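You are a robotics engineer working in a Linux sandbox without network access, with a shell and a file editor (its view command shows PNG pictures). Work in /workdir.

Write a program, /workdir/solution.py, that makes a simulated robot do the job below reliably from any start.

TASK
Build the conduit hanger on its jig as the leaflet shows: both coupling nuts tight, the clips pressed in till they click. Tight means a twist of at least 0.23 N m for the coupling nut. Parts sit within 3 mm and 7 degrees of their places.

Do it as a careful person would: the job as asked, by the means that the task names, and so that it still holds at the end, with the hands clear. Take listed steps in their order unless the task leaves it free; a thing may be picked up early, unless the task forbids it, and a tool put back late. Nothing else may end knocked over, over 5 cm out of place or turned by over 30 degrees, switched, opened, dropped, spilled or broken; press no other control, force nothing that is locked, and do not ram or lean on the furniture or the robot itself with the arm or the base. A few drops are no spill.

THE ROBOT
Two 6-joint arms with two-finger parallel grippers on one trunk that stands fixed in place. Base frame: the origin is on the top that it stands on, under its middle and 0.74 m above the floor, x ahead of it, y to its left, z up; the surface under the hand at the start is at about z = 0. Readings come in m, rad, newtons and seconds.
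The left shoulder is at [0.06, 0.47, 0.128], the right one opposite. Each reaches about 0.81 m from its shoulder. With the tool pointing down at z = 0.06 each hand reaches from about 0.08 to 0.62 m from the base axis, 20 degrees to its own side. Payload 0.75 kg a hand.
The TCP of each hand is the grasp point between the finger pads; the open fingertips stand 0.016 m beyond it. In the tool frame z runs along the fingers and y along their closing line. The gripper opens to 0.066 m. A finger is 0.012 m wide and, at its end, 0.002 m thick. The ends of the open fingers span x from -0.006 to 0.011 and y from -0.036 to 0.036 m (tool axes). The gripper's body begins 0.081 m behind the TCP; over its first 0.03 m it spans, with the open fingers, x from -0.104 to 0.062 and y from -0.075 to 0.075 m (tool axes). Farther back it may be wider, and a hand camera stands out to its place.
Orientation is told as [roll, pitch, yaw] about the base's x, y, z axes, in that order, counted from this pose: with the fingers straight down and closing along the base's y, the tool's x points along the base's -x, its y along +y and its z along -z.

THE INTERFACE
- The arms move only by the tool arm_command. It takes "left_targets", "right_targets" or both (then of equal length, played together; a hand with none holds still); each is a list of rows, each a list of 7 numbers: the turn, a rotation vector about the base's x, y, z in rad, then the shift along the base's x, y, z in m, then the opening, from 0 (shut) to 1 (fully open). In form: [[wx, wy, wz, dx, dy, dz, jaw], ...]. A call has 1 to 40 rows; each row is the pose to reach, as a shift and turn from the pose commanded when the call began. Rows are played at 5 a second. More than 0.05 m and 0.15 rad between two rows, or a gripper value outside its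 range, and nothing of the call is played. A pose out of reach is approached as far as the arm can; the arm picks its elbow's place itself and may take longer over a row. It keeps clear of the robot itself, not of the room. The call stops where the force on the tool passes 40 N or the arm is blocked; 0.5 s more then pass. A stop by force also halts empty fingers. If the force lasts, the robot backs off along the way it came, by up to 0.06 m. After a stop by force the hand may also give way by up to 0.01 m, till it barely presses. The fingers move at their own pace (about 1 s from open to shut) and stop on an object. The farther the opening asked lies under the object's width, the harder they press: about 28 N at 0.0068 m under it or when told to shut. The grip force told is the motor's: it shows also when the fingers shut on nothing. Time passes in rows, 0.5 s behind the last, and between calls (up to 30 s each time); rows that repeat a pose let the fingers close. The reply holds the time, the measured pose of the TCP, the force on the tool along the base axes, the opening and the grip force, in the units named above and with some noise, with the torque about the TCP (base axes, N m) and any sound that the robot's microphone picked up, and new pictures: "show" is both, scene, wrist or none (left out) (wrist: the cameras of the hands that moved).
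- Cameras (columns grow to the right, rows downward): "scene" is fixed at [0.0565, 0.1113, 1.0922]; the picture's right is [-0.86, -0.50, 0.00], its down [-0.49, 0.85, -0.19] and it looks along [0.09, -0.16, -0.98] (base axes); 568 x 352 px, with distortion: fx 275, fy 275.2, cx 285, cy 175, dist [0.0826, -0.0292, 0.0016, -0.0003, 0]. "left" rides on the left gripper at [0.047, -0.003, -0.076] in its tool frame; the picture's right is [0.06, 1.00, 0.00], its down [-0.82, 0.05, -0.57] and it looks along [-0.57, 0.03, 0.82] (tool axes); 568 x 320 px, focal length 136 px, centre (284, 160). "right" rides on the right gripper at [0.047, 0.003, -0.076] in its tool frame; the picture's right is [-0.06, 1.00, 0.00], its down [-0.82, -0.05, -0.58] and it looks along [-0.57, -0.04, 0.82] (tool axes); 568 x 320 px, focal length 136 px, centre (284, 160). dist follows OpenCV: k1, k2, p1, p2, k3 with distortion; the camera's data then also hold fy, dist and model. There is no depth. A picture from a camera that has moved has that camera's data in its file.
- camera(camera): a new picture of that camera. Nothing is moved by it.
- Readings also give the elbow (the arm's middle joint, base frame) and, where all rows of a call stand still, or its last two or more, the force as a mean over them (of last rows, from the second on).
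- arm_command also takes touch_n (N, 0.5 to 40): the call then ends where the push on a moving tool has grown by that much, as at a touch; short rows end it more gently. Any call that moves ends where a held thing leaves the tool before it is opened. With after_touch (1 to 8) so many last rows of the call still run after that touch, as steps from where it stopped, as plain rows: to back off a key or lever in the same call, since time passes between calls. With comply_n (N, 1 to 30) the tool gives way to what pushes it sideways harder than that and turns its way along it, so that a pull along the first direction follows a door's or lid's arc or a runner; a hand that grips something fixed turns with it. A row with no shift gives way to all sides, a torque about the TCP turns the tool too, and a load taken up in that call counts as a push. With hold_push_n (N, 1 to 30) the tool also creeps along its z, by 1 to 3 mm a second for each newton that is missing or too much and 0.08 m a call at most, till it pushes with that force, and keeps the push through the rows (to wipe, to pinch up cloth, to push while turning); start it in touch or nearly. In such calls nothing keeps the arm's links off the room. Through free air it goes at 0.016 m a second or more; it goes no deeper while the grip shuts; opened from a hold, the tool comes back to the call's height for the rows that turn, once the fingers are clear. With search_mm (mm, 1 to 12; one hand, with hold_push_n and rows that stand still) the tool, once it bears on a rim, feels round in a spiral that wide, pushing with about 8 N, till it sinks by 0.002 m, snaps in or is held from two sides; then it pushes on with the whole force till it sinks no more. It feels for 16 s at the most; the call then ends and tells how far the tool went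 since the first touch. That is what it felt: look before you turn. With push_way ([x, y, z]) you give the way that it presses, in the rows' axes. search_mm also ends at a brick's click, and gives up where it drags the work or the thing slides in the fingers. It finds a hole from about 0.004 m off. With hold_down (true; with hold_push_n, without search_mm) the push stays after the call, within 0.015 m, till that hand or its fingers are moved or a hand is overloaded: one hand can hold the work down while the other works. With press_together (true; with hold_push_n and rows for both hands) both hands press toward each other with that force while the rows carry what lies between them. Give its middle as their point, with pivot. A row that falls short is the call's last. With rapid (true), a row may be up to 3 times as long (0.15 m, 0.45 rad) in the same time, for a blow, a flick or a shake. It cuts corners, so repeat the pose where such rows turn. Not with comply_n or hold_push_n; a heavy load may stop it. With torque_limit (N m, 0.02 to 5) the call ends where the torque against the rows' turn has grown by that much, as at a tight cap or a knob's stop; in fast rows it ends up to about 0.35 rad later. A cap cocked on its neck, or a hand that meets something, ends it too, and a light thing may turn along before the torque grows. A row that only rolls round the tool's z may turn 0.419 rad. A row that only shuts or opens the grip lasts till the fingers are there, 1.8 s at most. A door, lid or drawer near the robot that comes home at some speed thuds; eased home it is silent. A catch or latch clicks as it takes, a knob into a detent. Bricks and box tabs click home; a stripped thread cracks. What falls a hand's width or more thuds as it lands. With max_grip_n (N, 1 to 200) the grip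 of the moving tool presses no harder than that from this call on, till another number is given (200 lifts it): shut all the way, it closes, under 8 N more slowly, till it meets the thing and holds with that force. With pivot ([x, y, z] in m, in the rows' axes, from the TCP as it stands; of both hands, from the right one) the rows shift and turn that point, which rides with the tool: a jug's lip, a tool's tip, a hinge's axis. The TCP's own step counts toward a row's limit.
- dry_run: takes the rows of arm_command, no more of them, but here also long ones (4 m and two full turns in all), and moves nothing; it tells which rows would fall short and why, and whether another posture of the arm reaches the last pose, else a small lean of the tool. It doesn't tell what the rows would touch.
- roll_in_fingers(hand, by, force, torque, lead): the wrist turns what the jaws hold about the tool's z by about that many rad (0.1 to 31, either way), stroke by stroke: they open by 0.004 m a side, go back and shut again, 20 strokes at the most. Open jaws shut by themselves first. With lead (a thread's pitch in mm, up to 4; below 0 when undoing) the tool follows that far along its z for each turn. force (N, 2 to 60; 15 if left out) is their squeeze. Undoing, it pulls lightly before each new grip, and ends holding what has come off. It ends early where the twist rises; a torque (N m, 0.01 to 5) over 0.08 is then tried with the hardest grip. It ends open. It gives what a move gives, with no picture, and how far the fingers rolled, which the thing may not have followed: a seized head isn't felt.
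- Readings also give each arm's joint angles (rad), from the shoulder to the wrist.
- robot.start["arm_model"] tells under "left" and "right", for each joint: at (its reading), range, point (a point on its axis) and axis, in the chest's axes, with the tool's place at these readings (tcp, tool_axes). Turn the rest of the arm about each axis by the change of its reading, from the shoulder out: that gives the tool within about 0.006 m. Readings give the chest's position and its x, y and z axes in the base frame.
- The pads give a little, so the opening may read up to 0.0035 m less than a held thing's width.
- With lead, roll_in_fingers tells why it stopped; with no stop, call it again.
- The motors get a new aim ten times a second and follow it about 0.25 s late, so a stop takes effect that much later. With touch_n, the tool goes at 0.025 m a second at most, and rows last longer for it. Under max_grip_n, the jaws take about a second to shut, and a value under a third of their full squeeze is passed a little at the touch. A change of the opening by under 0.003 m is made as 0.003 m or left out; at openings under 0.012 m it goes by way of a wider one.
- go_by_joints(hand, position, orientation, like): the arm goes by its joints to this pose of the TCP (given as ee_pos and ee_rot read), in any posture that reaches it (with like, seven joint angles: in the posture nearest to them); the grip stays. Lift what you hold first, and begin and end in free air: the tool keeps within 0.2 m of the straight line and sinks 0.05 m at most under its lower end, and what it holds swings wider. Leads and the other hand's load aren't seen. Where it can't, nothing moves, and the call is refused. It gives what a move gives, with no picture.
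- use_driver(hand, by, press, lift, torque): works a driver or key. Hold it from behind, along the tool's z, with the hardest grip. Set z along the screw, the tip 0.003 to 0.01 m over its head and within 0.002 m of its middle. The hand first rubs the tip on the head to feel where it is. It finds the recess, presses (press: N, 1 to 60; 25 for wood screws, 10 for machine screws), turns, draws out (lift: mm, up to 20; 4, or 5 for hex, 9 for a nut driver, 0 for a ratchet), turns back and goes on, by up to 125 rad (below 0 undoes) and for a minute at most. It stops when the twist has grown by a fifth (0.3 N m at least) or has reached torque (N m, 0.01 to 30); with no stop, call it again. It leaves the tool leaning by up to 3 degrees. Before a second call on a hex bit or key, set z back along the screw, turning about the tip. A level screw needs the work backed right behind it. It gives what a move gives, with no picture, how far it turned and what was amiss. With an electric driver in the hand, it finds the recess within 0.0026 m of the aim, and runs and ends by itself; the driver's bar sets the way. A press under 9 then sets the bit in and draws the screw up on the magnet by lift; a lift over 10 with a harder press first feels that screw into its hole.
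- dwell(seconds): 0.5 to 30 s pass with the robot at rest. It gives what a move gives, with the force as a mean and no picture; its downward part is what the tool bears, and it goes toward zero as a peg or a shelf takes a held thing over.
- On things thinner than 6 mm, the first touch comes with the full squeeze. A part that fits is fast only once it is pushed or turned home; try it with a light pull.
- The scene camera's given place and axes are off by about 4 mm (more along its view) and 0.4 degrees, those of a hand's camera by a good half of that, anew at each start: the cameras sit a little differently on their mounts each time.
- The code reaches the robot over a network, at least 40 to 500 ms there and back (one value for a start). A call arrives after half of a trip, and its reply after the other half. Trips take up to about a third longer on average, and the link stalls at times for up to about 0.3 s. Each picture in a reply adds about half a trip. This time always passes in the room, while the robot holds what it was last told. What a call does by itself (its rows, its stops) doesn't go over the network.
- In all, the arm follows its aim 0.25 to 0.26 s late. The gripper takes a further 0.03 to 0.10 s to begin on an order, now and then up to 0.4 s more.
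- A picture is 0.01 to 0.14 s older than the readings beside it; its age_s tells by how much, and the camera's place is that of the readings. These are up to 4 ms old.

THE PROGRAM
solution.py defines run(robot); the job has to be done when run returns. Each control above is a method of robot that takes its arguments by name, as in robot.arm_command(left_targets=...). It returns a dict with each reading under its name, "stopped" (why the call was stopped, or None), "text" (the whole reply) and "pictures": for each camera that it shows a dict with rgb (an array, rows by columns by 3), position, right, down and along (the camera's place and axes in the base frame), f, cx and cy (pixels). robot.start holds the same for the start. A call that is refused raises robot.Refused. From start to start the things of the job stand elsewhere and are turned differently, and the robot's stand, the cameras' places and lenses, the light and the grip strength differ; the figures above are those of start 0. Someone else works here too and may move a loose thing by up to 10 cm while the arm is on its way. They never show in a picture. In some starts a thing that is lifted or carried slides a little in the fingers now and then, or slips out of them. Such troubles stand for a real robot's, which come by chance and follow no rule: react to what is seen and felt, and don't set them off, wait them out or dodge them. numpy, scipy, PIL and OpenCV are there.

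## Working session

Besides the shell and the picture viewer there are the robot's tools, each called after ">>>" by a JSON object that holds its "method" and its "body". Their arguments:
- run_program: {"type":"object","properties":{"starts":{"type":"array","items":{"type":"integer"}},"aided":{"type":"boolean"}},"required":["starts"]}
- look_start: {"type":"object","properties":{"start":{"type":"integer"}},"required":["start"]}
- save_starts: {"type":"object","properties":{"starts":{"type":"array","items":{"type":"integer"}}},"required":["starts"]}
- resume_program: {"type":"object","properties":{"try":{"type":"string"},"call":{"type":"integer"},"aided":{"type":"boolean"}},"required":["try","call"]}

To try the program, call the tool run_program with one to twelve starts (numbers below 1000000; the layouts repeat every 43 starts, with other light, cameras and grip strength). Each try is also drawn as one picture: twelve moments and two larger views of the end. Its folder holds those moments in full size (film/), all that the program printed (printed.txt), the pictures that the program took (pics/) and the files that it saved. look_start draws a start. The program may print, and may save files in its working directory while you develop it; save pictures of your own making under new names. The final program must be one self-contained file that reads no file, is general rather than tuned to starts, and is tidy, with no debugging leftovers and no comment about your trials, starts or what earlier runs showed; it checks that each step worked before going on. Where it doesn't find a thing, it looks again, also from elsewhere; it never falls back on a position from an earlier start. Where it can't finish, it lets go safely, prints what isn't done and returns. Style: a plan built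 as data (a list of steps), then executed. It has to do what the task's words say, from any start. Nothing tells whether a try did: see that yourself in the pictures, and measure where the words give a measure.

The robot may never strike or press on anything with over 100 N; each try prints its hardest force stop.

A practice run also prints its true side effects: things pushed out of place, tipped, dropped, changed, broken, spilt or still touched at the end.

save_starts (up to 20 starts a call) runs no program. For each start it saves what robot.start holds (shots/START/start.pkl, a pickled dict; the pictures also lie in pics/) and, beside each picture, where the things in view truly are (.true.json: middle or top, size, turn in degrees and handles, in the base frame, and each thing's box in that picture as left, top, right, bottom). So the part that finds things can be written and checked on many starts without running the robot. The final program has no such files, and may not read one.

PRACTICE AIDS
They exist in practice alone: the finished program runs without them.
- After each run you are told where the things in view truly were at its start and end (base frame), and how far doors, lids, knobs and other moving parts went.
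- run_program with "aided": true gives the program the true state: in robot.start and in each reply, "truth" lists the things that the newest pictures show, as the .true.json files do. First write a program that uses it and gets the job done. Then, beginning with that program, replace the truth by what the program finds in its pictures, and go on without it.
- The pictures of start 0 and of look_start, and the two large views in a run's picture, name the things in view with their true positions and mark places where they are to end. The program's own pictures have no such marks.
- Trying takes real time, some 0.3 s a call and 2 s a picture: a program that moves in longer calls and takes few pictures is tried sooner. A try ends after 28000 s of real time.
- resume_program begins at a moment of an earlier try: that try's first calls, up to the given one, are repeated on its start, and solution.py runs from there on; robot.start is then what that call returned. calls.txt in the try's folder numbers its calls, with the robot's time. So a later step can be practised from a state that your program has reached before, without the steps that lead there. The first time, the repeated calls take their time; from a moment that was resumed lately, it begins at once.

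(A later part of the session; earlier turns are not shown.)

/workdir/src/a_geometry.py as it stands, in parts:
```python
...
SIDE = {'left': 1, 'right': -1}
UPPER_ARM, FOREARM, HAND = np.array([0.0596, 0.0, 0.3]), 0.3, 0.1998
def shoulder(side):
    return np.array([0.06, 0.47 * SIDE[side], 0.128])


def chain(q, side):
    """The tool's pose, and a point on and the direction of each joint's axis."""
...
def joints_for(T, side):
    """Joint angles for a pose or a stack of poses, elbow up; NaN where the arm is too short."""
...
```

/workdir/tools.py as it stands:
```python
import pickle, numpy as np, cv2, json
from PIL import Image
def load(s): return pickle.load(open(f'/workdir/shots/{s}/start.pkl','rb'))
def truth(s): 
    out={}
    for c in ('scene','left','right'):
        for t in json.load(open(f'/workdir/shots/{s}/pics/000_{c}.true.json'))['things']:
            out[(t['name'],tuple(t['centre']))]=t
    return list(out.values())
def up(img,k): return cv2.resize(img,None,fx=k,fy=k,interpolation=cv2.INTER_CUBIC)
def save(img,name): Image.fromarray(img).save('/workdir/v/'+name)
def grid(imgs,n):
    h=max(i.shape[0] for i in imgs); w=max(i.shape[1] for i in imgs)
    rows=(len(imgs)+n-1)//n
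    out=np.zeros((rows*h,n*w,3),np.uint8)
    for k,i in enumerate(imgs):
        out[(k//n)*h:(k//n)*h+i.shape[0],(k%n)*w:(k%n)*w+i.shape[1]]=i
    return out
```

```bash
cd /workdir && cat exp.py rec.py dev.py
```

```text
def blobs(picture, ink, least=25):
    mask = ((picture.ink(ink) > 127) & picture.free).astype(np.uint8)
    for contour in cv2.findContours(mask, cv2.RETR_EXTERNAL, cv2.CHAIN_APPROX_NONE)[0]:
        if cv2.contourArea(contour) >= least: yield contour[:, 0].astype(float)
def find_jig(picture):
    spots = []
    for c in blobs(picture, 'dark', 120):
        (x, y), sides, _ = cv2.minAreaRect((picture.on_level(c, TRAY_FLOOR)[:, :2] / MM).astype(np.float32))
        if 38 < min(sides) and max(sides) < 75: spots.append(np.array([x, y]) * MM)
    best = min(itertools.combinations(spots, 2), key=lambda p: abs(length(p[0] - p[1]) - .25))
    a, b = sorted(best, key=lambda p: -p[1]); return frame(rot_z(np.arctan2(*(b - a)[::-1])), np.r_[(a + b) / 2, 0])
POCKETS = [(POCKET, shift(x)) for x in (-HALF_SPAN, HALF_SPAN)]
def go(a, T, **k): return a.follow(a.swing(a.q, a.joints(T)), **k)
def aimed(a, point, yaw, pitch, dist):
    T = tool_pose([0, 0, 0], yaw * DEG, pitch * DEG); T[:3, 3] = point - T[:3, :3] @ [0.047 - 0.12 * dist, 0, dist - 0.076]; return T
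def calibrate(arms, a, cal=None):
    s = SIDE[a.side]; go(a, tool_pose([0.24, 0.14 * s, 0.18]), show='wrist'); p = a.picture(); jig = find_jig(p)
    cal = cal or Calibration(arms, jig)
    f = Fit([p], POCKETS, jig, spread_of(2, 1, 3, 6)); cal.add(a, p, f, np.eye(4)); print('first', f.support)
    for yaw, pitch, dist in ((-70, 0, .17), (-120, -25, .19), (-40, 30, .2), (60, 0, .17), (100, -20, .2), (0, -30, .2), (0, 0, .16)):
        P = carry(cal.jig, [-HALF_SPAN * s, 0, TRAY_FLOOR]); T = aimed(a, P, yaw * s, pitch, dist); q = a.joints(T)
        if np.isnan(q).any() or abs(q[0]) > 1.3 or abs(q[5]) > 2.85 or q[4] > 2.1 or q[2] < .5: print('skip', yaw); continue
        go(a, T, show='wrist'); p = a.picture(); off = shift(-HALF_SPAN * s); sp = cal.expected_spread(a, p, (cal.jig @ off)[:3, 3])
        f = Fit([p], [(m, inverse(off) @ o) for m, o in POCKETS], cal.jig @ off, sp); print('%.2f' % f.support, f.count, step_to(f.pose, cal.jig @ off) * 1e3, np.sqrt(np.diag(sp)) * 1e3); cal.add(a, p, f, off)
    print(a.errors * 1e3, np.sqrt(np.diag(cal.spread))[:14] * 1e3, cal.jig[:2, 3] * 1e3)
    return cal
def true_pose(a, name, near):
    t = min((t for t in a.robot.start['truth'] if t['name'] == name), key=lambda t: length(np.array(t['centre'][:2]) - near))
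    return frame(rot_z(t['yaw'] * DEG), [*t['centre'][:2], t['foot_top_z'][0]])
def tell(a, name):
    p = a.pose[:3, 3]; ts = [t for t in a.reply.get('truth', []) if t['name'] == name]
    if ts: t = min(ts, key=lambda t: length(np.array(t['centre']) - p)); print('   truth', t['centre'], t['yaw'], t['tilt'])
def pick(a, kind, pose, G, width, name=None, hover=0.05):
    S = SOLIDS[kind]; a.opening = min(FULL_GAP, width + .022); H = pose @ G @ shift(z=-hover); up = H.copy(); up[2, 3] = 0.12
    go(a, up, rest=1); a.follow(a.line(H), show='wrist'); f = Fit([a.picture()], [(S, np.eye(4))], pose, spread_of(.2, 3, 2, .5)); print('pick', kind, '%.2f' % f.support, step_to(f.pose, pose) * 1e3)
    T = f.pose @ G; a.follow(a.line(T, pace=.012)); print('  miss', step_to(a.pose, T) * 1e3); a.set_jaws(0); print('  gap', a.gap, a.reply[a.side + '_gripper_force'])
    inhand = inverse(a.pose) @ f.pose; inhand[1, 3] = inverse(G)[1, 3]
    a.follow(a.line(shift(z=.05) @ a.pose), show='wrist'); g = Fit([a.picture()], [(S, np.eye(4))], a.pose @ inhand, spread_of(2, 2, 1, .7)); print('  held %.2f' % g.support, g.count, step_to(g.pose, a.pose @ inhand) * 1e3, np.sqrt(np.diag(g.spread)) * 1e3, carry(g.pose, S.centre)); tell(a, name or kind)
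    return inverse(a.pose) @ g.pose
def insert(a, cal, kind, inhand, base, offset, members, entry, name=None):
    S = SOLIDS[kind]; B = cal.jig @ base; T = B @ offset @ inverse(inhand); up = T.copy(); up[2, 3] = max(0.13, T[2, 3] + entry + .03); go(a, up, rest=1)
    for h in (0.018, 0.003, 0.002):
        a.follow(a.line(shift(z=entry + h) @ T, pace=.012), show='wrist'); p = a.picture()
        g = Fit([p], [(S, np.eye(4))], a.pose @ inhand, spread_of(.7, .7, .4, .3)); inhand = inverse(a.pose) @ g.pose
        f = Fit([p], members, B, posture_spread(p, B[:3, 3]), [(S, g.pose)]); B = f.pose; T = B @ offset @ inverse(inhand)
        print('  hover %.2f %.2f' % (g.support, f.support), step_to(g.pose, B @ offset) * 1e3, (B[:3, 3] - (cal.jig @ base)[:3, 3]) * 1e3)
    a.follow(a.line(shift(z=-.002) @ T, pace=.003), learn=False, show='wrist'); print('  in', step_to(a.pose, T) * 1e3, a.reply[a.side + '_wrist_force']); tell(a, name or kind)
    return T
def release(a, width, name):
    a.set_jaws(width + .012); a.follow(a.line(a.pose @ shift(z=-.06)), show='wrist'); tell(a, name)
def top_grip(tip, yaw=0): return tool_pose([0, 0, tip + .017], yaw * DEG) @ shift(-.004)
def run(robot):
    np.set_printoptions(precision=1, suppress=True, linewidth=200, formatter={'float': lambda x: '%.1f' % x if abs(x) > .6 or x == 0 else '%.3g' % x})
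    arms = [Arm(robot, s) for s in SIDE]; a, b = arms
    for x in arms: x.anchor()
    go(b, tool_pose([0.27, -0.45, 0.22]), rest=0); cal = calibrate(arms, a)
    base = shift(-HALF_SPAN)
    inhand = pick(a, 'bolt', true_pose(a, 'hex bolt', [.309, .42]), top_grip(.028, -60), .010, 'hex bolt')
    insert(a, cal, 'bolt', inhand, base, frame(rot_z(np.pi / 2 * 0 + 120 * DEG), [0, 0, BOARD_TOP]), [(POCKET, np.eye(4))], .0064, 'hex bolt'); release(a, .012, 'hex bolt')
    inhand = pick(a, 'square washer', true_pose(a, 'square washer', [.364, .252]), top_grip(.001, 90), .041)
    insert(a, cal, 'square washer', inhand, base, shift(z=TRAY_FLOOR + .002), [(POCKET, np.eye(4)), (SOLIDS['bolt'], shift(z=BOARD_TOP))], .040); release(a, .041, 'square washer')


import pickle as _pk, time as _tm
class Recorder:
    def __init__(s, robot): s.r=robot; s.start=robot.start; s.Refused=robot.Refused; s.f=open('log.pkl','wb'); s.n=0; s.put('start',{},robot.start)
    def put(s,name,k,r):
        r=dict(r); r['pictures']={c:{**p,'rgb':cv2.imencode('.png',p['rgb'],[cv2.IMWRITE_PNG_COMPRESSION,1])[1]} for c,p in r['pictures'].items()}
        _pk.dump((name,k,r),s.f); s.f.flush()
    def __getattr__(s,name):
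        def call(**k):
            s.n+=1
            try: r=getattr(s.r,name)(**k)
            except s.r.Refused as e: s.put(name,k,{'refused':str(e),'pictures':{}}); raise
            s.put(name,k,r); return r
        return call
_run=run
def run(robot): _run(Recorder(robot)); print('cpu %.0f'%_tm.process_time())
import sys,glob,pickle,os
os.environ.setdefault('OMP_NUM_THREADS','1'); os.environ.setdefault('OPENBLAS_NUM_THREADS','1')
for f in sorted(glob.glob('/workdir/src/*.py')): exec(compile(open(f).read(),f,'exec'))
from tools import save,grid,up,truth,load
np.set_printoptions(linewidth=200,suppress=True,precision=2)
def overlay(p,items,k=3,roi=None,gamma=1,others=()):
    im=cv2.resize((255*(p.rgb/255.)**gamma).astype(np.uint8),None,fx=k,fy=k,interpolation=cv2.INTER_CUBIC); b=inverse(p.pose); sc=[(s,b@T) for s,T in items]; al=[]
    for it in sc:
        pts,n,sd=visible_edges(p,it,sc+[(s,b@T) for s,T in others],1.5); al.append(p.pixels(pts))
        for u,s in zip(al[-1],sd): cv2.circle(im,tuple(np.round(((u+.5)*k-.5)*16).astype(int)),12,(255,0,0) if s else (255,0,255),-1,cv2.LINE_AA,4)
    if roi is not None and np.isscalar(roi):
        c=p.project(carry(items[0][1],items[0][0].centre)); x=int(np.clip(c[0]-roi/2,0,568-roi)); y=int(np.clip(c[1]-roi/2,0,320-roi)); roi=(x,y,x+roi,y+roi)
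    if roi is not None: im=im[roi[1]*k:roi[3]*k,roi[0]*k:roi[2]*k]
    return im
def at(x,y,z,yaw): return frame(rot_z(yaw*DEG),[x,y,z])
def records(path):
    f=open(path if path.endswith('.pkl') else f'/workdir/runs/{path}/log.pkl','rb')
    while True:
        try: n,k,r=pickle.load(f)
        except EOFError: return
        for p in r['pictures'].values(): p['rgb']=cv2.imdecode(p['rgb'],1)
        yield n,k,r
class Replay:
    class Refused(Exception): pass
    def __init__(s,path): s.it=records(path); s.start=next(s.it)[2]; s.n=0
    def __getattr__(s,name):
        def call(**k):
            try: n,k0,r=next(s.it)
            except StopIteration: raise SystemExit('log ends')
            s.n+=1; s.last=r
            if n!=name: raise SystemExit(f'replay differs at {s.n}: {n} {name}')
            if 'refused' in r: raise s.Refused(r['refused'])
            return r
        return call
```

View /workdir/start0/pics/000_scene.png

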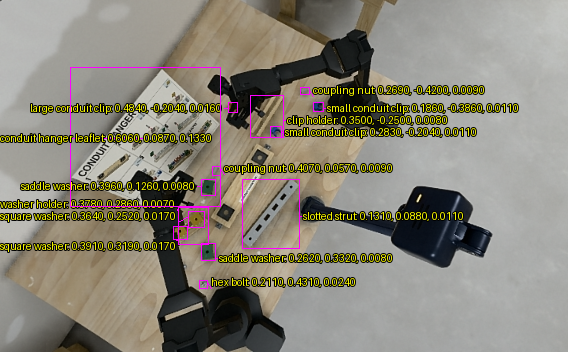

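```bash
cd /workdir && cat tools.py && python -c "
from tools import *
for t in truth(0): print(t)
" && ls runs runs/014_start0 && cat runs/014_start0/printed.txt
```

```text
import pickle, numpy as np, cv2, json
from PIL import Image
def load(s): return pickle.load(open(f'/workdir/shots/{s}/start.pkl','rb'))
def truth(s): 
    out={}
    for c in ('scene','left','right'):
        for t in json.load(open(f'/workdir/shots/{s}/pics/000_{c}.true.json'))['things']:
            out[(t['name'],tuple(t['centre']))]=t
    return list(out.values())
def up(img,k): return cv2.resize(img,None,fx=k,fy=k,interpolation=cv2.INTER_CUBIC)
def save(img,name): Image.fromarray(img).save('/workdir/v/'+name)
def grid(imgs,n):
    h=max(i.shape[0] for i in imgs); w=max(i.shape[1] for i in imgs)
    rows=(len(imgs)+n-1)//n
    out=np.zeros((rows*h,n*w,3),np.uint8)
    for k,i in enumerate(imgs):
        out[(k//n)*h:(k//n)*h+i.shape[0],(k%n)*w:(k%n)*w+i.shape[1]]=i
    return out
{'name': 'slotted strut', 'centre': [0.131, 0.088, 0.011], 'size': [0.3, 0.041, 0.021], 'yaw': -98.0, 'tilt': 0, 'foot_top_z': [0.0, 0.021]}
{'name': 'hex bolt', 'centre': [0.309, 0.42, 0.024], 'size': [0.017, 0.02, 0.048], 'yaw': 68.0, 'tilt': 0, 'foot_top_z': [0.0, 0.048]}
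{'name': 'square washer', 'centre': [0.391, 0.319, 0.017], 'size': [0.041, 0.041, 0.006], 'yaw': -112.0, 'tilt': 0, 'foot_top_z': [0.014, 0.02], 'box': [506, 99, 551, 127]}
{'name': 'saddle washer', 'centre': [0.262, 0.332, 0.008], 'size': [0.04, 0.052, 0.016], 'yaw': 40.0, 'tilt': 0, 'foot_top_z': [0.0, 0.016]}
{'name': 'hex bolt', 'centre': [0.211, 0.431, 0.024], 'size': [0.017, 0.02, 0.048], 'yaw': 157.0, 'tilt': 0, 'foot_top_z': [0.0, 0.048]}
{'name': 'square washer', 'centre': [0.364, 0.252, 0.017], 'size': [0.041, 0.041, 0.006], 'yaw': -112.0, 'tilt': 0, 'foot_top_z': [0.014, 0.02], 'box': [480, 85, 524, 115]}
{'name': 'saddle washer', 'centre': [0.396, 0.126, 0.008], 'size': [0.04, 0.052, 0.016], 'yaw': -161.0, 'tilt': 0, 'foot_top_z': [0.0, 0.016], 'box': [401, 104, 437, 132]}
{'name': 'coupling nut', 'centre': [0.269, -0.42, 0.009], 'size': [0.017, 0.02, 0.03], 'yaw': -135.0, 'tilt': 90, 'foot_top_z': [0.0, 0.017], 'box': [139, 57, 164, 78]}
{'name': 'coupling nut', 'centre': [0.407, 0.057, 0.009], 'size': [0.017, 0.02, 0.03], 'yaw': -84.0, 'tilt': 90, 'foot_top_z': [0.0, 0.017], 'box': [373, 120, 392, 130]}
{'name': 'small conduit clip', 'centre': [0.186, -0.386, 0.011], 'size': [0.031, 0.022, 0.036], 'yaw': -65.0, 'tilt': 90, 'foot_top_z': [0.0, 0.022], 'box': [120, 0, 155, 23]}
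{'name': 'large conduit clip', 'centre': [0.424, -0.301, 0.014], 'size': [0.038, 0.022, 0.041], 'yaw': 132.0, 'tilt': 74, 'foot_top_z': [-0.002, 0.03], 'box': [221, 129, 242, 140]}
{'name': 'large conduit clip', 'centre': [0.484, -0.204, 0.016], 'size': [0.038, 0.022, 0.041], 'yaw': 31.0, 'tilt': 97, 'foot_top_z': [-0.001, 0.033], 'box': [261, 149, 280, 166]}
{'name': 'small conduit clip', 'centre': [0.283, -0.204, 0.011], 'size': [0.031, 0.022, 0.036], 'yaw': -102.0, 'tilt': 90, 'foot_top_z': [0.0, 0.022], 'box': [250, 55, 269, 80]}
{'name': 'washer holder', 'centre': [0.378, 0.286, 0.007], 'size': [0.13, 0.07, 0.014], 'yaw': -112.0, 'tilt': 0, 'foot_top_z': [0.0, 0.014], 'box': [462, 74, 553, 132]}
{'name': 'clip holder', 'centre': [0.35, -0.25, 0.008], 'size': [0.2, 0.044, 0.015], 'yaw': -90.0, 'tilt': 0, 'foot_top_z': [0.0, 0.015], 'box': [196, 92, 290, 119]}
{'name': 'conduit hanger leaflet', 'centre': [0.606, 0.087, 0.133], 'size': [0.42, 0.193, 0.265], 'yaw': -93.0, 'tilt': 0, 'foot_top_z': [0.0, 0.265], 'box': [300, 159, 451, 317]}
runs:
002_start1
005_start0
006_start0
006_start1
007_start0
008_start0
008_start10
008_start3
008_start8
009_start0
009_start3
010_start0
010_start5
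011_start0
012_start0
013_start0
014_start0

runs/014_start0:
calls.txt
film
film.png
log.pkl
pics
printed.txt
solution.py
first 0.7228105144855348
0.68 482 [-6.8 -0.592 -0.9 -2.3 3.7 -0.7] [11.0 22.0 5.5 2.9 3.6 2.6]
0.73 361 [1.8 -1.0 1.4 0.429 0.456 -0.7] [9.7 15.5 6.1 1.8 2.3 1.8]
0.80 269 [0.35 -0.0368 0.509 -0.391 0.8 -0.00195] [7.1 8.4 4.0 1.2 1.9 2.2]
0.79 328 [0.318 0.234 0.418 0.366 -0.7 0.142] [5.6 4.7 2.7 1.9 1.1 0.7]
0.71 266 [1.0 -0.564 -0.139 0.379 0.222 -0.000867] [6.0 5.4 2.8 0.9 0.8 0.7]
skip 0
0.65 695 [1.8 0.8 0.0597 -0.439 0.0871 0.0699] [3.5 4.9 2.6 0.6 0.6 0.561]
[-2.9 4.0 -11.6 -14.1 4.5 -33.0 0.418 2.3 -0.7 -1.0 1.7 -0.192 0.0194 0.013] [29.3 5.9 6.7 2.7 3.8 9.4 2.6 2.5 4.0 0.487 0.533 0.8 0.7 1.0] [280.2 46.7]
pick bolt 0.60 [0.523 -0.224 -3.5 2.2 -3.3 0.0111]
  miss [-3.4 -0.8 4.0 0.0864 0.038 0.0539]
  gap 0.008 28.4
  held 0.62 53 [-4.3 -19.5 2.2 0.359 -0.221 -0.069] [16.5 10.6 30.8 0.335 0.276 0.7] [0.311 0.416 0.0727]
   truth [0.309, 0.419, 0.073] 67.0 0
  hover 0.66 0.72 [-2.0 -1.5 1.0 -0.7 -0.7 24.4] [-0.13 0.0162 -0.123]
  hover 0.68 0.62 [-3.4 -3.0 2.2 -0.383 -0.6 9.8] [-0.0667 0.149 -0.216]
  hover 0.69 0.65 [0.172 -0.497 -6.6 -0.141 0.206 7.5] [-0.0375 -0.00181 -0.178]
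  in [-3.9 -3.5 -0.9 0.208 0.0742 -0.341] [0.3, -0.6, 10.1]
   truth [0.28, 0.175, 0.042] 29.0 1
   truth [0.28, 0.175, 0.042] 29.0 0
pick square washer 0.59 [0.0671 0.217 -13.3 1.5 -3.7 -0.104]
  miss [-2.7 -0.6 -5.2 0.0249 1.0 0.41]
  gap 0.0403 27.8
  held 0.75 158 [-0.365 -12.4 3.9 -0.192 -0.041 -0.434] [15.3 12.2 5.6 0.144 0.11 0.304] [0.365 0.249 0.0659]
   truth [0.364, 0.253, 0.067] -112.0 0
  hover 0.63 0.65 [0.6 13.5 1.8 -0.364 0.0173 57.3] [-0.186 -0.0603 -0.0881]
  hover 0.63 0.52 [2.5 7.8 2.6 -0.442 0.325 42.3] [-0.234 0.129 -0.166]
  hover 0.67 0.51 [-0.419 2.6 3.3 -1.1 0.7 42.0] [-0.108 0.00256 -0.167]
  in [-5.4 -2.7 -3.5 -0.000109 -0.8 0.5] [-0.6, 1.1, 11.1]
   truth [0.28, 0.174, 0.03] -90.0 1
   truth [0.28, 0.174, 0.027] -90.0 0
cpu 7
```

```bash
cd /workdir && cat > t11.py <<'E'
from dev import *
D=pickle.load(open('body.pkl','rb'))
print(len(D), sum(d[3] for d in D), set(d[0] for d in D))
rows=[]
for s,h,T,bad in D:
    q=joints_for(T,h)
    if np.isnan(q).any(): continue
    q0=-SIDE[h]*q[0]
    rows.append((s,h,T,bad,q,q0))
ok=[r for r in rows if -1.15<r[5]<1.345]
print(len(ok), sum(r[3] for r in ok))
for r in ok:
    if r[3]:
        T=r[2]; w=T[:3,3]-T[:3,2]*HAND
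        print(r[0],r[1],'tcp',T[:3,3],'z',T[:3,2],'x',T[:3,0],'wrist',w,'q',r[4])
E
python t11.py | head -70; grep -rn "body" runs/01[0-3]*/printed.txt | head -5
```

```text
6782 622 {0, 5}
6251 106
0 left tcp [0.13 0.54 0.07] z [ 0.  0. -1.] x [-0.8  0.6 -0. ] wrist [0.13 0.54 0.27] q [ 0.84 -0.83  2.76 -0.    1.22  1.49]
0 left tcp [0.15 0.27 0.21] z [ 0.34 -0.49 -0.8 ] x [ 0.87 -0.17  0.47] wrist [0.09 0.36 0.38] q [-1.34 -0.87  2.41  0.26  1.01  2.03]
0 left tcp [0.11 0.36 0.1 ] z [-0.  0. -1.] x [0.3  0.95 0.  ] wrist [0.11 0.36 0.3 ] q [-1.17 -0.76  2.62 -0.    1.28  0.7 ]
0 left tcp [0.11 0.37 0.06] z [ 0. -0. -1.] x [-0.86 -0.5   0.  ] wrist [0.11 0.37 0.26] q [-1.09 -0.74  2.76  0.    1.12 -1.62]
0 left tcp [0.1  0.43 0.12] z [-0.39 -0.17 -0.91] x [-0.83 -0.36  0.42] wrist [0.18 0.46 0.3 ] q [-0.06 -0.8   2.64 -0.2   1.7  -0.46]
0 left tcp [0.21 0.42 0.02] z [-0. -0. -1.] x [-0.79 -0.62  0.  ] wrist [0.21 0.42 0.22] q [-0.31 -0.38  2.72 -0.    0.8  -0.97]
0 left tcp [0.19 0.51 0.08] z [-0.51  0.23 -0.83] x [-0.84  0.08  0.54] wrist [0.29 0.46 0.24] q [-0.02 -0.2   2.46  0.22  1.44  0.03]
0 left tcp [0.06 0.37 0.06] z [-0.63  0.32 -0.71] x [-0.63  0.32  0.71] wrist [0.19 0.31 0.2 ] q [-0.91 -0.14  2.59 -0.31  1.43 -0.28]
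0 left tcp [-0.01  0.33  0.06] z [-0.6  -0.38 -0.71] x [ 0.6   0.38 -0.71] wrist [0.11 0.41 0.2 ] q [-0.93 -0.73  2.99 -0.88  1.15  2.14]
0 left tcp [0.15 0.33 0.06] z [-0.35 -0.24 -0.91] x [-0.74 -0.52  0.42] wrist [0.22 0.38 0.24] q [-0.52 -0.35  2.61 -0.44  1.12 -0.89]
0 left tcp [0.22 0.55 0.04] z [ 0.38  0.08 -0.92] x [0.92 0.01 0.38] wrist [0.14 0.54 0.23] q [ 0.69 -0.66  2.85 -0.32  0.62 -2.25]
0 left tcp [0.14 0.38 0.12] z [ 0.34 -0.62 -0.71] x [-0.34  0.62 -0.71] wrist [0.07 0.5  0.26] q [ 1.11 -1.26  2.88 -0.67  1.94  2.06]
0 left tcp [0.01 0.47 0.12] z [-0.62  0.34 -0.71] x [-0.62  0.34  0.71] wrist [0.14 0.4  0.26] q [-0.74 -0.78  2.77 -0.18  1.92 -0.23]
0 left tcp [0.13 0.59 0.02] z [ 0.03  0.42 -0.91] x [-0.07 -0.9  -0.42] wrist [0.13 0.51 0.2 ] q [ 0.53 -0.72  2.98  0.57  0.7  -1.37]
0 left tcp [0.11 0.61 0.13] z [-0.34 -0.17 -0.92] x [ 0.9   0.21 -0.37] wrist [0.18 0.64 0.31] q [ 0.97 -0.44  2.39  0.19  1.54 -2.45]
0 left tcp [0.22 0.32 0.02] z [ 0.68 -0.19 -0.71] x [ 0.68 -0.19  0.71] wrist [0.09 0.36 0.16] q [-1.34 -0.23  2.94  1.58  0.67  0.63]
0 left tcp [0.14 0.4  0.09] z [ 0. -0. -1.] x [0.96 0.29 0.  ] wrist [0.14 0.4  0.29] q [-0.66 -0.83  2.69  0.    1.28  2.19]
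0 left tcp [0.09 0.31 0.06] z [-0.5  -0.5  -0.71] x [-0.5  -0.5   0.71] wrist [0.19 0.41 0.2 ] q [-0.46 -0.35  2.79 -0.81  1.17 -0.73]
0 left tcp [0.12 0.38 0.06] z [ 0.  0. -1.] x [-0.85  0.53  0.  ] wrist [0.12 0.38 0.26] q [-1.   -0.77  2.77  0.    1.14 -0.44]
0 left tcp [0.17 0.54 0.02] z [ 0.  0. -1.] x [-0.17 -0.99 -0.  ] wrist [0.17 0.54 0.22] q [ 0.58 -0.5   2.8  -0.    0.84 -0.82]
0 left tcp [0.1  0.38 0.02] z [ 0. -0. -1.] x [-0.56  0.83 -0.  ] wrist [0.1  0.38 0.22] q [-1.17 -0.68  2.89 -0.    0.93 -0.19]
0 left tcp [0.19 0.44 0.1 ] z [-0.  0. -1.] x [-0.84 -0.55  0.  ] wrist [0.19 0.44 0.3 ] q [-0.23 -0.72  2.6   0.    1.26 -0.81]
0 left tcp [-0.01  0.33  0.02] z [-0.64  0.3  -0.71] x [-0.64  0.3   0.71] wrist [0.12 0.27 0.16] q [-1.29  0.02  2.63 -0.63  1.15 -0.4 ]
0 left tcp [0.11 0.45 0.12] z [-0.  0. -1.] x [ 0.79  0.61 -0.  ] wrist [0.11 0.45 0.32] q [-0.44 -1.1   2.66  0.    1.58  2.05]
0 right tcp [ 0.06 -0.18  0.06] z [-0.7  -0.09 -0.71] x [ 0.7   0.09 -0.71] wrist [ 0.2  -0.16  0.2 ] q [ 1.14  0.21  2.12  0.66  1.35 -2.47]
0 right tcp [ 0.18 -0.4   0.06] z [ 0.  0. -1.] x [0.14 0.99 0.  ] wrist [ 0.18 -0.4   0.26] q [ 0.51 -0.6   2.69 -0.    1.05  2.21]
0 right tcp [ 0.15 -0.39  0.06] z [ 0.01  0.42 -0.91] x [0.02 0.91 0.42] wrist [ 0.15 -0.47  0.24] q [-0.04 -0.81  2.86  0.48  1.15  1.34]
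0 right tcp [ 0.18 -0.42  0.06] z [-0.34  0.25 -0.91] x [ 0.74 -0.53 -0.42] wrist [ 0.25 -0.47  0.24] q [-0.   -0.35  2.6   0.26  1.26 -2.65]
0 right tcp [ 0.12 -0.49  0.12] z [-0.  0. -1.] x [-0.91 -0.41  0.  ] wrist [ 0.12 -0.49  0.32] q [-0.37 -1.07  2.66 -0.    1.55 -0.8 ]
0 right tcp [ 0.12 -0.49  0.06] z [ 0. -0. -1.] x [ 0.39 -0.92  0.  ] wrist [ 0.12 -0.49  0.26] q [-0.26 -1.07  2.86  0.    1.35 -2.23]
0 right tcp [ 0.12 -0.6   0.06] z [-0.69 -0.17 -0.71] x [ 0.69  0.17 -0.71] wrist [ 0.25 -0.56  0.2 ] q [-0.44 -0.12  2.57 -0.47  1.37  2.72]
0 right tcp [ 0.1  -0.5   0.12] z [-0.  0. -1.] x [-0.63 -0.77  0.  ] wrist [ 0.1  -0.5   0.32] q [-0.6  -1.13  2.67 -0.    1.6  -1.48]
0 right tcp [ 0.13 -0.42  0.12] z [ 0.  0. -1.] x [-0.16  0.99 -0.  ] wrist [ 0.13 -0.42  0.32] q [ 0.62 -0.94  2.62  0.    1.46  2.03]
0 right tcp [ 0.07 -0.58  0.06] z [-0.04 -0.42 -0.91] x [ 0.08  0.9  -0.42] wrist [ 0.08 -0.5   0.24] q [-0.95 -1.2   2.94 -0.32  1.08  0.82]
0 right tcp [ 0.2  -0.34  0.02] z [-0.19  0.38 -0.91] x [-0.4   0.81  0.42] wrist [ 0.24 -0.42  0.2 ] q [ 0.29 -0.2   2.66  0.58  0.85  0.97]
0 right tcp [ 0.13 -0.34  0.06] z [ 0.  0. -1.] x [ 0.98 -0.21  0.  ] wrist [ 0.13 -0.34  0.26] q [ 1.06 -0.58  2.68 -0.    1.04 -1.87]
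0 right tcp [ 0.18 -0.5   0.09] z [ 0. -0. -1.] x [0.68 0.74 0.  ] wrist [ 0.18 -0.5   0.29] q [-0.24 -0.74  2.64  0.    1.24  2.07]
0 right tcp [ 0.2  -0.48  0.02] z [-0.  0. -1.] x [-0.69 -0.73 -0.  ] wrist [ 0.2  -0.48  0.22] q [-0.09 -0.46  2.78 -0.    0.83 -0.9 ]
0 right tcp [ 0.33 -0.52  0.02] z [ 0.67 -0.23 -0.71] x [ 0.67 -0.23  0.71] wrist [ 0.19 -0.47  0.16] q [-0.   -0.17  2.88 -2.51  0.4  -0.35]
0 right tcp [ 0.15 -0.48  0.02] z [-0. -0. -1.] x [-0.81  0.59  0.  ] wrist [ 0.15 -0.48  0.22] q [-0.06 -0.73  2.91 -0.    0.96  0.57]
0 right tcp [ 0.22 -0.45  0.06] z [ 0.58  0.4  -0.71] x [0.58 0.4  0.71] wrist [ 0.1  -0.53  0.2 ] q [-0.96 -0.74  2.99  0.91  1.11  1.05]
0 right tcp [ 0.19 -0.42  0.06] z [-0.  0. -1.] x [ 0.35 -0.94  0.  ] wrist [ 0.19 -0.42  0.26] q [ 0.41 -0.61  2.7   0.    1.06 -1.52]
0 right tcp [ 0.18 -0.34  0.02] z [-0.06  0.42 -0.91] x [ 0.12 -0.9  -0.42] wrist [ 0.19 -0.43  0.2 ] q [ 0.32 -0.38  2.81  0.66  0.74 -1.89]
0 right tcp [ 0.15 -0.43  0.02] z [-0.33  0.27 -0.91] x [-0.7   0.57  0.42] wrist [ 0.21 -0.48  0.2 ] q [-0.06 -0.32  2.77  0.29  1.07  0.44]
0 right tcp [ 0.22 -0.55  0.02] z [ 0. -0. -1.] x [ 0.99 -0.15  0.  ] wrist [ 0.22 -0.55  0.22] q [-0.48 -0.31  2.67 -0.    0.79  2.81]
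0 right tcp [0.14 0.03 0.02] z [-0.66 -0.26 -0.71] x [ 0.66  0.26 -0.71] wrist [0.27 0.08 0.16] q [ 1.2   1.11  0.61  0.59  1.95 -2.25]
0 right tcp [ 0.15 -0.44  0.1 ] z [-0.42  0.32 -0.85] x [-0.15 -0.95 -0.28] wrist [ 0.23 -0.5   0.27] q [-0.2  -0.47  2.58  0.23  1.54 -1.75]
0 right tcp [ 0.16 -0.39  0.07] z [-0.5   0.37 -0.78] x [ 0.29 -0.78 -0.56] wrist [ 0.26 -0.47  0.23] q [ 0.02 -0.26  2.59  0.4   1.39 -2.21]
0 right tcp [ 0.14 -0.51  0.12] z [-0.25 -0.34 -0.91] x [ 0.54  0.73 -0.42] wrist [ 0.19 -0.44  0.3 ] q [ 0.23 -0.72  2.6  -0.27  1.6   2.48]
0 right tcp [ 0.05 -0.48  0.12] z [-0.37  0.2  -0.91] x [-0.79  0.44  0.42] wrist [ 0.12 -0.52  0.3 ] q [-0.72 -0.97  2.69 -0.09  1.85 -0.22]
5 left tcp [0.06 0.11 0.04] z [-0.51  0.4  -0.76] x [ 0.76 -0.2  -0.62] wrist [0.16 0.03 0.19] q [-1.34  0.53  1.65 -0.41  1.56  2.29]
5 left tcp [0.17 0.35 0.02] z [-0.23 -0.67 -0.71] x [ 0.23  0.67 -0.71] wrist [0.22 0.48 0.16] q [ 0.07 -0.1   2.8  -0.86  1.03  2.66]
5 left tcp [0.21 0.49 0.03] z [ 0.03 -0.63 -0.78] x [-0.03 -0.78  0.63] wrist [0.21 0.61 0.19] q [ 0.76 -0.1   2.62 -0.54  1.17 -0.43]
5 left tcp [0.16 0.52 0.02] z [ 0.04 -0.42 -0.91] x [-0.09  0.9  -0.42] wrist [0.15 0.61 0.2 ] q [ 0.98 -0.27  2.73 -0.32  1.05  2.66]
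5 left tcp [0.22 0.51 0.02] z [ 0.37  0.2  -0.91] x [-0.8  -0.42 -0.42] wrist [0.15 0.47 0.2 ] q [-0.03 -0.65  2.96  0.46  0.49 -0.88]
5 left tcp [0.27 0.37 0.02] z [ 0.42 -0.07 -0.91] x [ 0.89 -0.16  0.42] wrist [0.19 0.38 0.2 ] q [-0.6  -0.32  2.76  0.55  0.34  2.23]
5 left tcp [0.18 0.45 0.06] z [-0.15  0.4  -0.91] x [-0.32  0.85  0.42] wrist [0.21 0.37 0.24] q [-0.59 -0.38  2.63  0.26  1.27  0.5 ]
5 left tcp [0.14 0.54 0.02] z [-0. -0. -1.] x [-0.36  0.93 -0.  ] wrist [0.14 0.54 0.22] q [ 0.71 -0.62  2.86  0.    0.9   1.92]
5 left tcp [0.06 0.5  0.16] z [-0.35 -0.04 -0.94] x [-0.89 -0.3   0.35] wrist [0.13 0.51 0.34] q [ 0.53 -1.    2.56  0.15  1.91  0.24]
5 left tcp [0.18 0.45 0.06] z [-0.  0. -1.] x [ 0.44  0.9  -0.  ] wrist [0.18 0.45 0.26] q [-0.19 -0.71  2.74  0.    1.1   1.84]
5 left tcp [0.19 0.55 0.02] z [ 0.  0. -1.] x [-0.5  -0.87 -0.  ] wrist [0.19 0.55 0.22] q [ 0.54 -0.41  2.74  0.    0.81 -0.51]
5 left tcp [0.15 0.59 0.06] z [-0.69  0.16 -0.71] x [ 0.69 -0.16 -0.71] wrist [0.29 0.55 0.2 ] q [ 0.36 -0.04  2.47  0.41  1.41 -2.77]
5 left tcp [0.12 0.46 0.12] z [ 0.04  0.42 -0.91] x [0.08 0.9  0.42] wrist [0.11 0.38 0.3 ] q [-1.04 -0.85  2.66  0.25  1.7   0.6 ]
5 left tcp [0.14 0.38 0.06] z [-0.  0. -1.] x [ 0.36 -0.93 -0.  ] wrist [0.14 0.38 0.26] q [-0.88 -0.68  2.73  0.    1.09 -2.82]
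5 left tcp [0.05 0.22 0.03] z [-0.57  0.32 -0.76] x [ 0.78 -0.09 -0.62] wrist [0.17 0.15 0.18] q [-1.24  0.26  2.14 -0.46  1.34  2.35]
5 left tcp [0.11 0.32 0.02] z [ 0. -0. -1.] x [ 0.85  0.52 -0.  ] wrist [0.11 0.32 0.22] q [-1.27 -0.37  2.71  0.    0.8   1.32]
5 left tcp [0.11 0.32 0.02] z [-0.64 -0.31 -0.71] x [-0.64 -0.31  0.71] wrist [0.23 0.39 0.16] q [-0.45 -0.01  2.68 -0.66  1.12 -0.41]
5 left tcp [0.2  0.42 0.02] z [ 0. -0. -1.] x [ 0.  1. -0.] wrist [0.2  0.42 0.22] q [-0.35 -0.44  2.76  0.    0.82  1.22]
runs/010_start0/printed.txt:4:5 left hand would fall short: row 5 (row 5: the arm would meet the robot's body; short by 0.008 m and 0.087 rad; no clear posture reaches the last pose from here; it does with the tool turned by [-0.262, 0.017, 0.0] rad about the base axes) dict_keys(['stopped', 'text', 'left hand would fall short', 'truth', 'pictures'])
runs/010_start5/printed.txt:2:10 left hand would fall short: row 9, 10 (row 9: the arm would meet the robot's body; short by 0.025 m and 3.892 rad; no clear posture reaches the last pose from here; it does with the tool turned by [-0.14, 0.122, 0.192] rad about the base axes) dict_keys(['stopped', 'text', 'left hand would fall short', 'truth', 'pictures'])
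```

```bash
cd /workdir && cat > t12.py <<'E'
from dev import *
from scipy.optimize import minimize, differential_evolution
D=pickle.load(open('body.pkl','rb'))
R=[]
for s,h,T,bad in D:
    q=joints_for(T,h)
    if np.isnan(q).any(): continue
    q0=-SIDE[h]*q[0]
    if -1.15<q0<1.325 and q[2]<3.05 and q[4]<2.15: R.append((T,bad,chain(q,h)[1],shoulder(h),q))
T=np.array([r[0] for r in R]); bad=np.array([r[1] for r in R]); P=np.array([r[2] for r in R]); S=np.array([r[3] for r in R]); Q=np.array([r[4] for r in R])
print(len(R),bad.sum())
def seg(p,a,b):
    d=b-a; t=np.clip(((p-a)*d).sum(-1)/(d*d).sum(-1),0,1); return np.linalg.norm(p-a-t[...,None]*d,axis=-1)
balls=np.array([[0,0,0],[0,0,-.05],[.04,0,-.1],[-.07,0,-.11],[0,.045,-.1],[0,-.045,-.1],[0,0,-.15],[0,0,-.2]])
B=np.einsum('nij,kj->nki',T[:,:3,:3],balls)+T[:,None,:3,3]
d=np.stack([seg(B,(S*[1,1,0])[:,None],S[:,None]),seg(B,S[:,None],P[:,2][:,None]),seg(B,np.array([0,0,0.]),np.array([0,0,1.]))],2)
near=d[:,:,2].min(1)<.16
print('pole near',near.sum(),(near&bad).sum())
for i in np.nonzero(near&bad)[0]: print(T[i,:3,3],d[i,:,2],T[i,:3,0])
print('ok min to pole',d[~bad,:,2].min(0)); print('ok min base',d[~bad,:,0].min(0)); print('ok min upper',d[~bad,:,1].min(0))
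lo=d[~bad].min(0); m=(d-lo).reshape(len(d),-1).min(1); print('unexplained',(bad&(m>=0)).sum(), np.sort(m[bad])[-20:]*1e3)
for extra in (0,.005,.01,.015,.02): print(extra,((m<extra)&~bad).sum(),((m>=extra)&bad).sum())
print('q2 of bad',np.percentile(Q[bad&~near,2],[0,5,25,50]), 'ok',np.percentile(Q[~bad,2],[90,95,99,100]))
i=np.nonzero(bad&(m>=0))[0]
for k in i: print(T[k,:3,3],Q[k],m[k]*1e3,np.unravel_index((d[k]-lo).argmin(),lo.shape))
E
python t12.py
```

```text
6181 101
pole near 112 1
[0.14 0.03 0.02] [0.14 0.18 0.24 0.17 0.22 0.21 0.25 0.29] [ 0.66  0.26 -0.71]
ok min to pole [0.2  0.21 0.26 0.2  0.27 0.21 0.26 0.29]
ok min base [0.3  0.31 0.32 0.35 0.29 0.37 0.35 0.38]
ok min upper [0.28 0.28 0.28 0.27 0.24 0.32 0.28 0.29]
unexplained 0 [1.47 1.47 1.47 1.47 1.47 1.47 1.47 1.47 1.47 1.47 1.47 1.47 1.47 1.47 1.47 1.47 1.47 1.47 1.47 1.47]
0 4860 0
0.005 5270 0
0.01 6080 0
0.015 6080 0
0.02 6080 0
q2 of bad [1.72 1.72 1.72 1.72] ok [1.98 1.98 1.98 1.98]
```

```bash
cd /workdir && sed -i 's/bad=np.array(\[r\[1\] for r in R\])/bad=np.array([r[1] for r in R]).astype(bool)/' t12.py && python t12.py
```

```text
6181 101
pole near 112 1
[0.14 0.03 0.02] [0.14 0.18 0.24 0.17 0.22 0.21 0.25 0.29] [ 0.66  0.26 -0.71]
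ok min to pole [0.07 0.1  0.13 0.08 0.12 0.11 0.15 0.17]
ok min base [0.07 0.09 0.1  0.09 0.1  0.09 0.13 0.13]
ok min upper [0.07 0.09 0.09 0.09 0.1  0.09 0.13 0.12]
unexplained 54 [26.71 28.74 29.74 29.99 30.73 32.31 37.12 37.51 38.03 38.26 42.31 46.79 49.45 52.23 55.85 56.23 63.04 74.65 75.27 94.32]
0 0 54
0.005 21 49
0.01 33 39
0.015 53 34
0.02 72 31
q2 of bad [1.89 2.38 2.63 2.69] ok [2.26 2.4  2.6  2.91]
[0.11 0.36 0.1 ] [-1.17 -0.76  2.62 -0.    1.28  0.7 ] 25.821598600407363 (np.int64(2), np.int64(0))
[0.21 0.42 0.02] [-0.31 -0.38  2.72 -0.    0.8  -0.97] 22.88394617849389 (np.int64(4), np.int64(0))
[0.19 0.51 0.08] [-0.02 -0.2   2.46  0.22  1.44  0.03] 55.852276154715675 (np.int64(2), np.int64(1))
[0.06 0.37 0.06] [-0.91 -0.14  2.59 -0.31  1.43 -0.28] 22.01243388410874 (np.int64(4), np.int64(0))
[0.15 0.33 0.06] [-0.52 -0.35  2.61 -0.44  1.12 -0.89] 26.712078914817404 (np.int64(4), np.int64(0))
[0.22 0.55 0.04] [ 0.69 -0.66  2.85 -0.32  0.62 -2.25] 1.3767767330016416 (np.int64(3), np.int64(0))
[0.11 0.61 0.13] [ 0.97 -0.44  2.39  0.19  1.54 -2.45] 63.03682684239622 (np.int64(4), np.int64(1))
[0.14 0.4  0.09] [-0.66 -0.83  2.69  0.    1.28  2.19] 2.091202882889262 (np.int64(5), np.int64(0))
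[0.17 0.54 0.02] [ 0.58 -0.5   2.8  -0.    0.84 -0.82] 0.594457855474323 (np.int64(4), np.int64(0))
[0.19 0.44 0.1 ] [-0.23 -0.72  2.6   0.    1.26 -0.81] 24.264158971818535 (np.int64(4), np.int64(0))
[-0.01  0.33  0.02] [-1.29  0.02  2.63 -0.63  1.15 -0.4 ] 26.169717540499917 (np.int64(4), np.int64(0))
[ 0.06 -0.18  0.06] [ 1.14  0.21  2.12  0.66  1.35 -2.47] 74.64558156004287 (np.int64(5), np.int64(2))
[ 0.18 -0.4   0.06] [ 0.51 -0.6   2.69 -0.    1.05  2.21] 17.815962486911445 (np.int64(5), np.int64(0))
[ 0.18 -0.42  0.06] [-0.   -0.35  2.6   0.26  1.26 -2.65] 25.219896866645122 (np.int64(4), np.int64(0))
[ 0.12 -0.6   0.06] [-0.44 -0.12  2.57 -0.47  1.37  2.72] 37.51289454366211 (np.int64(5), np.int64(0))
[ 0.13 -0.42  0.12] [ 0.62 -0.94  2.62  0.    1.46  2.03] 6.164712907478748 (np.int64(1), np.int64(0))
[ 0.2  -0.34  0.02] [ 0.29 -0.2   2.66  0.58  0.85  0.97] 46.78825951738391 (np.int64(5), np.int64(0))
[ 0.13 -0.34  0.06] [ 1.06 -0.58  2.68 -0.    1.04 -1.87] 3.7615509350206326 (np.int64(4), np.int64(0))
[ 0.18 -0.5   0.09] [-0.24 -0.74  2.64  0.    1.24  2.07] 15.757489054729831 (np.int64(5), np.int64(0))
[ 0.2  -0.48  0.02] [-0.09 -0.46  2.78 -0.    0.83 -0.9 ] 5.430435461023397 (np.int64(4), np.int64(0))
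[ 0.33 -0.52  0.02] [-0.   -0.17  2.88 -2.51  0.4  -0.35] 6.43093071210031 (np.int64(7), np.int64(1))
[ 0.18 -0.34  0.02] [ 0.32 -0.38  2.81  0.66  0.74 -1.89] 11.738883712308024 (np.int64(4), np.int64(0))
[ 0.22 -0.55  0.02] [-0.48 -0.31  2.67 -0.    0.79  2.81] 22.236995278764077 (np.int64(3), np.int64(0))
[0.14 0.03 0.02] [ 1.2   1.11  0.61  0.59  1.95 -2.25] 75.26774554501615 (np.int64(0), np.int64(2))
[ 0.15 -0.44  0.1 ] [-0.2  -0.47  2.58  0.23  1.54 -1.75] 5.884634129705593 (np.int64(4), np.int64(1))
[ 0.16 -0.39  0.07] [ 0.02 -0.26  2.59  0.4   1.39 -2.21] 14.046771049770978 (np.int64(4), np.int64(0))
[ 0.14 -0.51  0.12] [ 0.23 -0.72  2.6  -0.27  1.6   2.48] 5.610046014124584 (np.int64(1), np.int64(0))
[0.17 0.35 0.02] [ 0.07 -0.1   2.8  -0.86  1.03  2.66] 5.451719944225525 (np.int64(5), np.int64(0))
[0.21 0.49 0.03] [ 0.76 -0.1   2.62 -0.54  1.17 -0.43] 28.7370081862975 (np.int64(4), np.int64(0))
[0.16 0.52 0.02] [ 0.98 -0.27  2.73 -0.32  1.05  2.66] 10.778491990754327 (np.int64(5), np.int64(0))
[0.27 0.37 0.02] [-0.6  -0.32  2.76  0.55  0.34  2.23] 38.026810912977204 (np.int64(7), np.int64(1))
[0.18 0.45 0.06] [-0.59 -0.38  2.63  0.26  1.27  0.5 ] 25.066367081738136 (np.int64(5), np.int64(0))
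[0.19 0.55 0.02] [ 0.54 -0.41  2.74  0.    0.81 -0.51] 23.948265930068448 (np.int64(2), np.int64(0))
[0.15 0.59 0.06] [ 0.36 -0.04  2.47  0.41  1.41 -2.77] 56.234790762711555 (np.int64(4), np.int64(0))
[0.05 0.22 0.03] [-1.24  0.26  2.14 -0.46  1.34  2.35] 52.234566535293794 (np.int64(7), np.int64(2))
[0.11 0.32 0.02] [-1.27 -0.37  2.71  0.    0.8   1.32] 23.5595164456498 (np.int64(5), np.int64(0))
[0.11 0.32 0.02] [-0.45 -0.01  2.68 -0.66  1.12 -0.41] 13.471977625336917 (np.int64(4), np.int64(0))
[0.2  0.42 0.02] [-0.35 -0.44  2.76  0.    0.82  1.22] 9.700043826559257 (np.int64(5), np.int64(0))
[0.14 0.59 0.06] [ 0.99 -0.55  2.68 -0.    1.01  1.35] 13.28437738926895 (np.int64(5), np.int64(0))
[0.06 0.28 0.02] [-1.23 -0.44  2.85 -0.68  0.56 -1.66] 9.61904765525054 (np.int64(6), np.int64(0))
[0.16 0.55 0.1 ] [ 0.7  -0.74  2.61 -0.    1.27 -0.41] 24.15350499326027 (np.int64(2), np.int64(0))
[ 0.18 -0.52  0.06] [-0.38 -0.63  2.71  0.    1.06 -0.48] 9.468359281998017 (np.int64(2), np.int64(0))
[ 0.18 -0.43  0.02] [ 0.7  -0.18  2.64 -0.26  1.07  2.75] 30.728806402529464 (np.int64(3), np.int64(1))
[ 0.19 -0.59  0.02] [-0.74 -0.32  2.67 -0.    0.79 -1.17] 32.306730516815165 (np.int64(4), np.int64(0))
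[ 0.19 -0.4   0.04] [ 1.01 -0.06  2.54 -0.41  1.23  2.37] 49.45499282556581 (np.int64(5), np.int64(0))
[ 0.07 -0.54  0.21] [-1.05 -0.76  2.28 -0.13  1.95  2.36] 42.30805770184473 (np.int64(0), np.int64(1))
[ 0.07 -0.31  0.06] [ 1.11 -0.3   2.56  0.34  1.21 -2.49] 37.12121666936576 (np.int64(4), np.int64(0))
[ 0.18 -0.38  0.05] [ 1.04 -0.32  2.61 -0.31  1.12 -0.38] 38.261771423176064 (np.int64(4), np.int64(0))
[ 0.18 -0.57  0.06] [-0.7  -0.51  2.64 -0.    1.01 -1.82] 18.06729369578544 (np.int64(4), np.int64(0))
[ 0.12 -0.6   0.02] [-1.12 -0.45  2.77 -0.    0.82  1.55] 2.1904070577061785 (np.int64(5), np.int64(0))
[ 0.15 -0.37  0.1 ] [ 0.83 -0.73  2.62  0.    1.25 -1.21] 8.937186724376044 (np.int64(4), np.int64(0))
[ 0.21 -0.41  0.06] [ 0.36 -0.51  2.64  0.    1.01  1.16] 29.987872048645226 (np.int64(5), np.int64(0))
[ 0.1  -0.17  0.12] [ 1.06  0.19  1.9   0.58  1.61 -2.41] 94.32255706258667 (np.int64(5), np.int64(2))
[ 0.11 -0.19  0.13] [ 1.29  0.04  1.89  0.13  1.54 -2.11] 29.738617298892628 (np.int64(7), np.int64(2))
```

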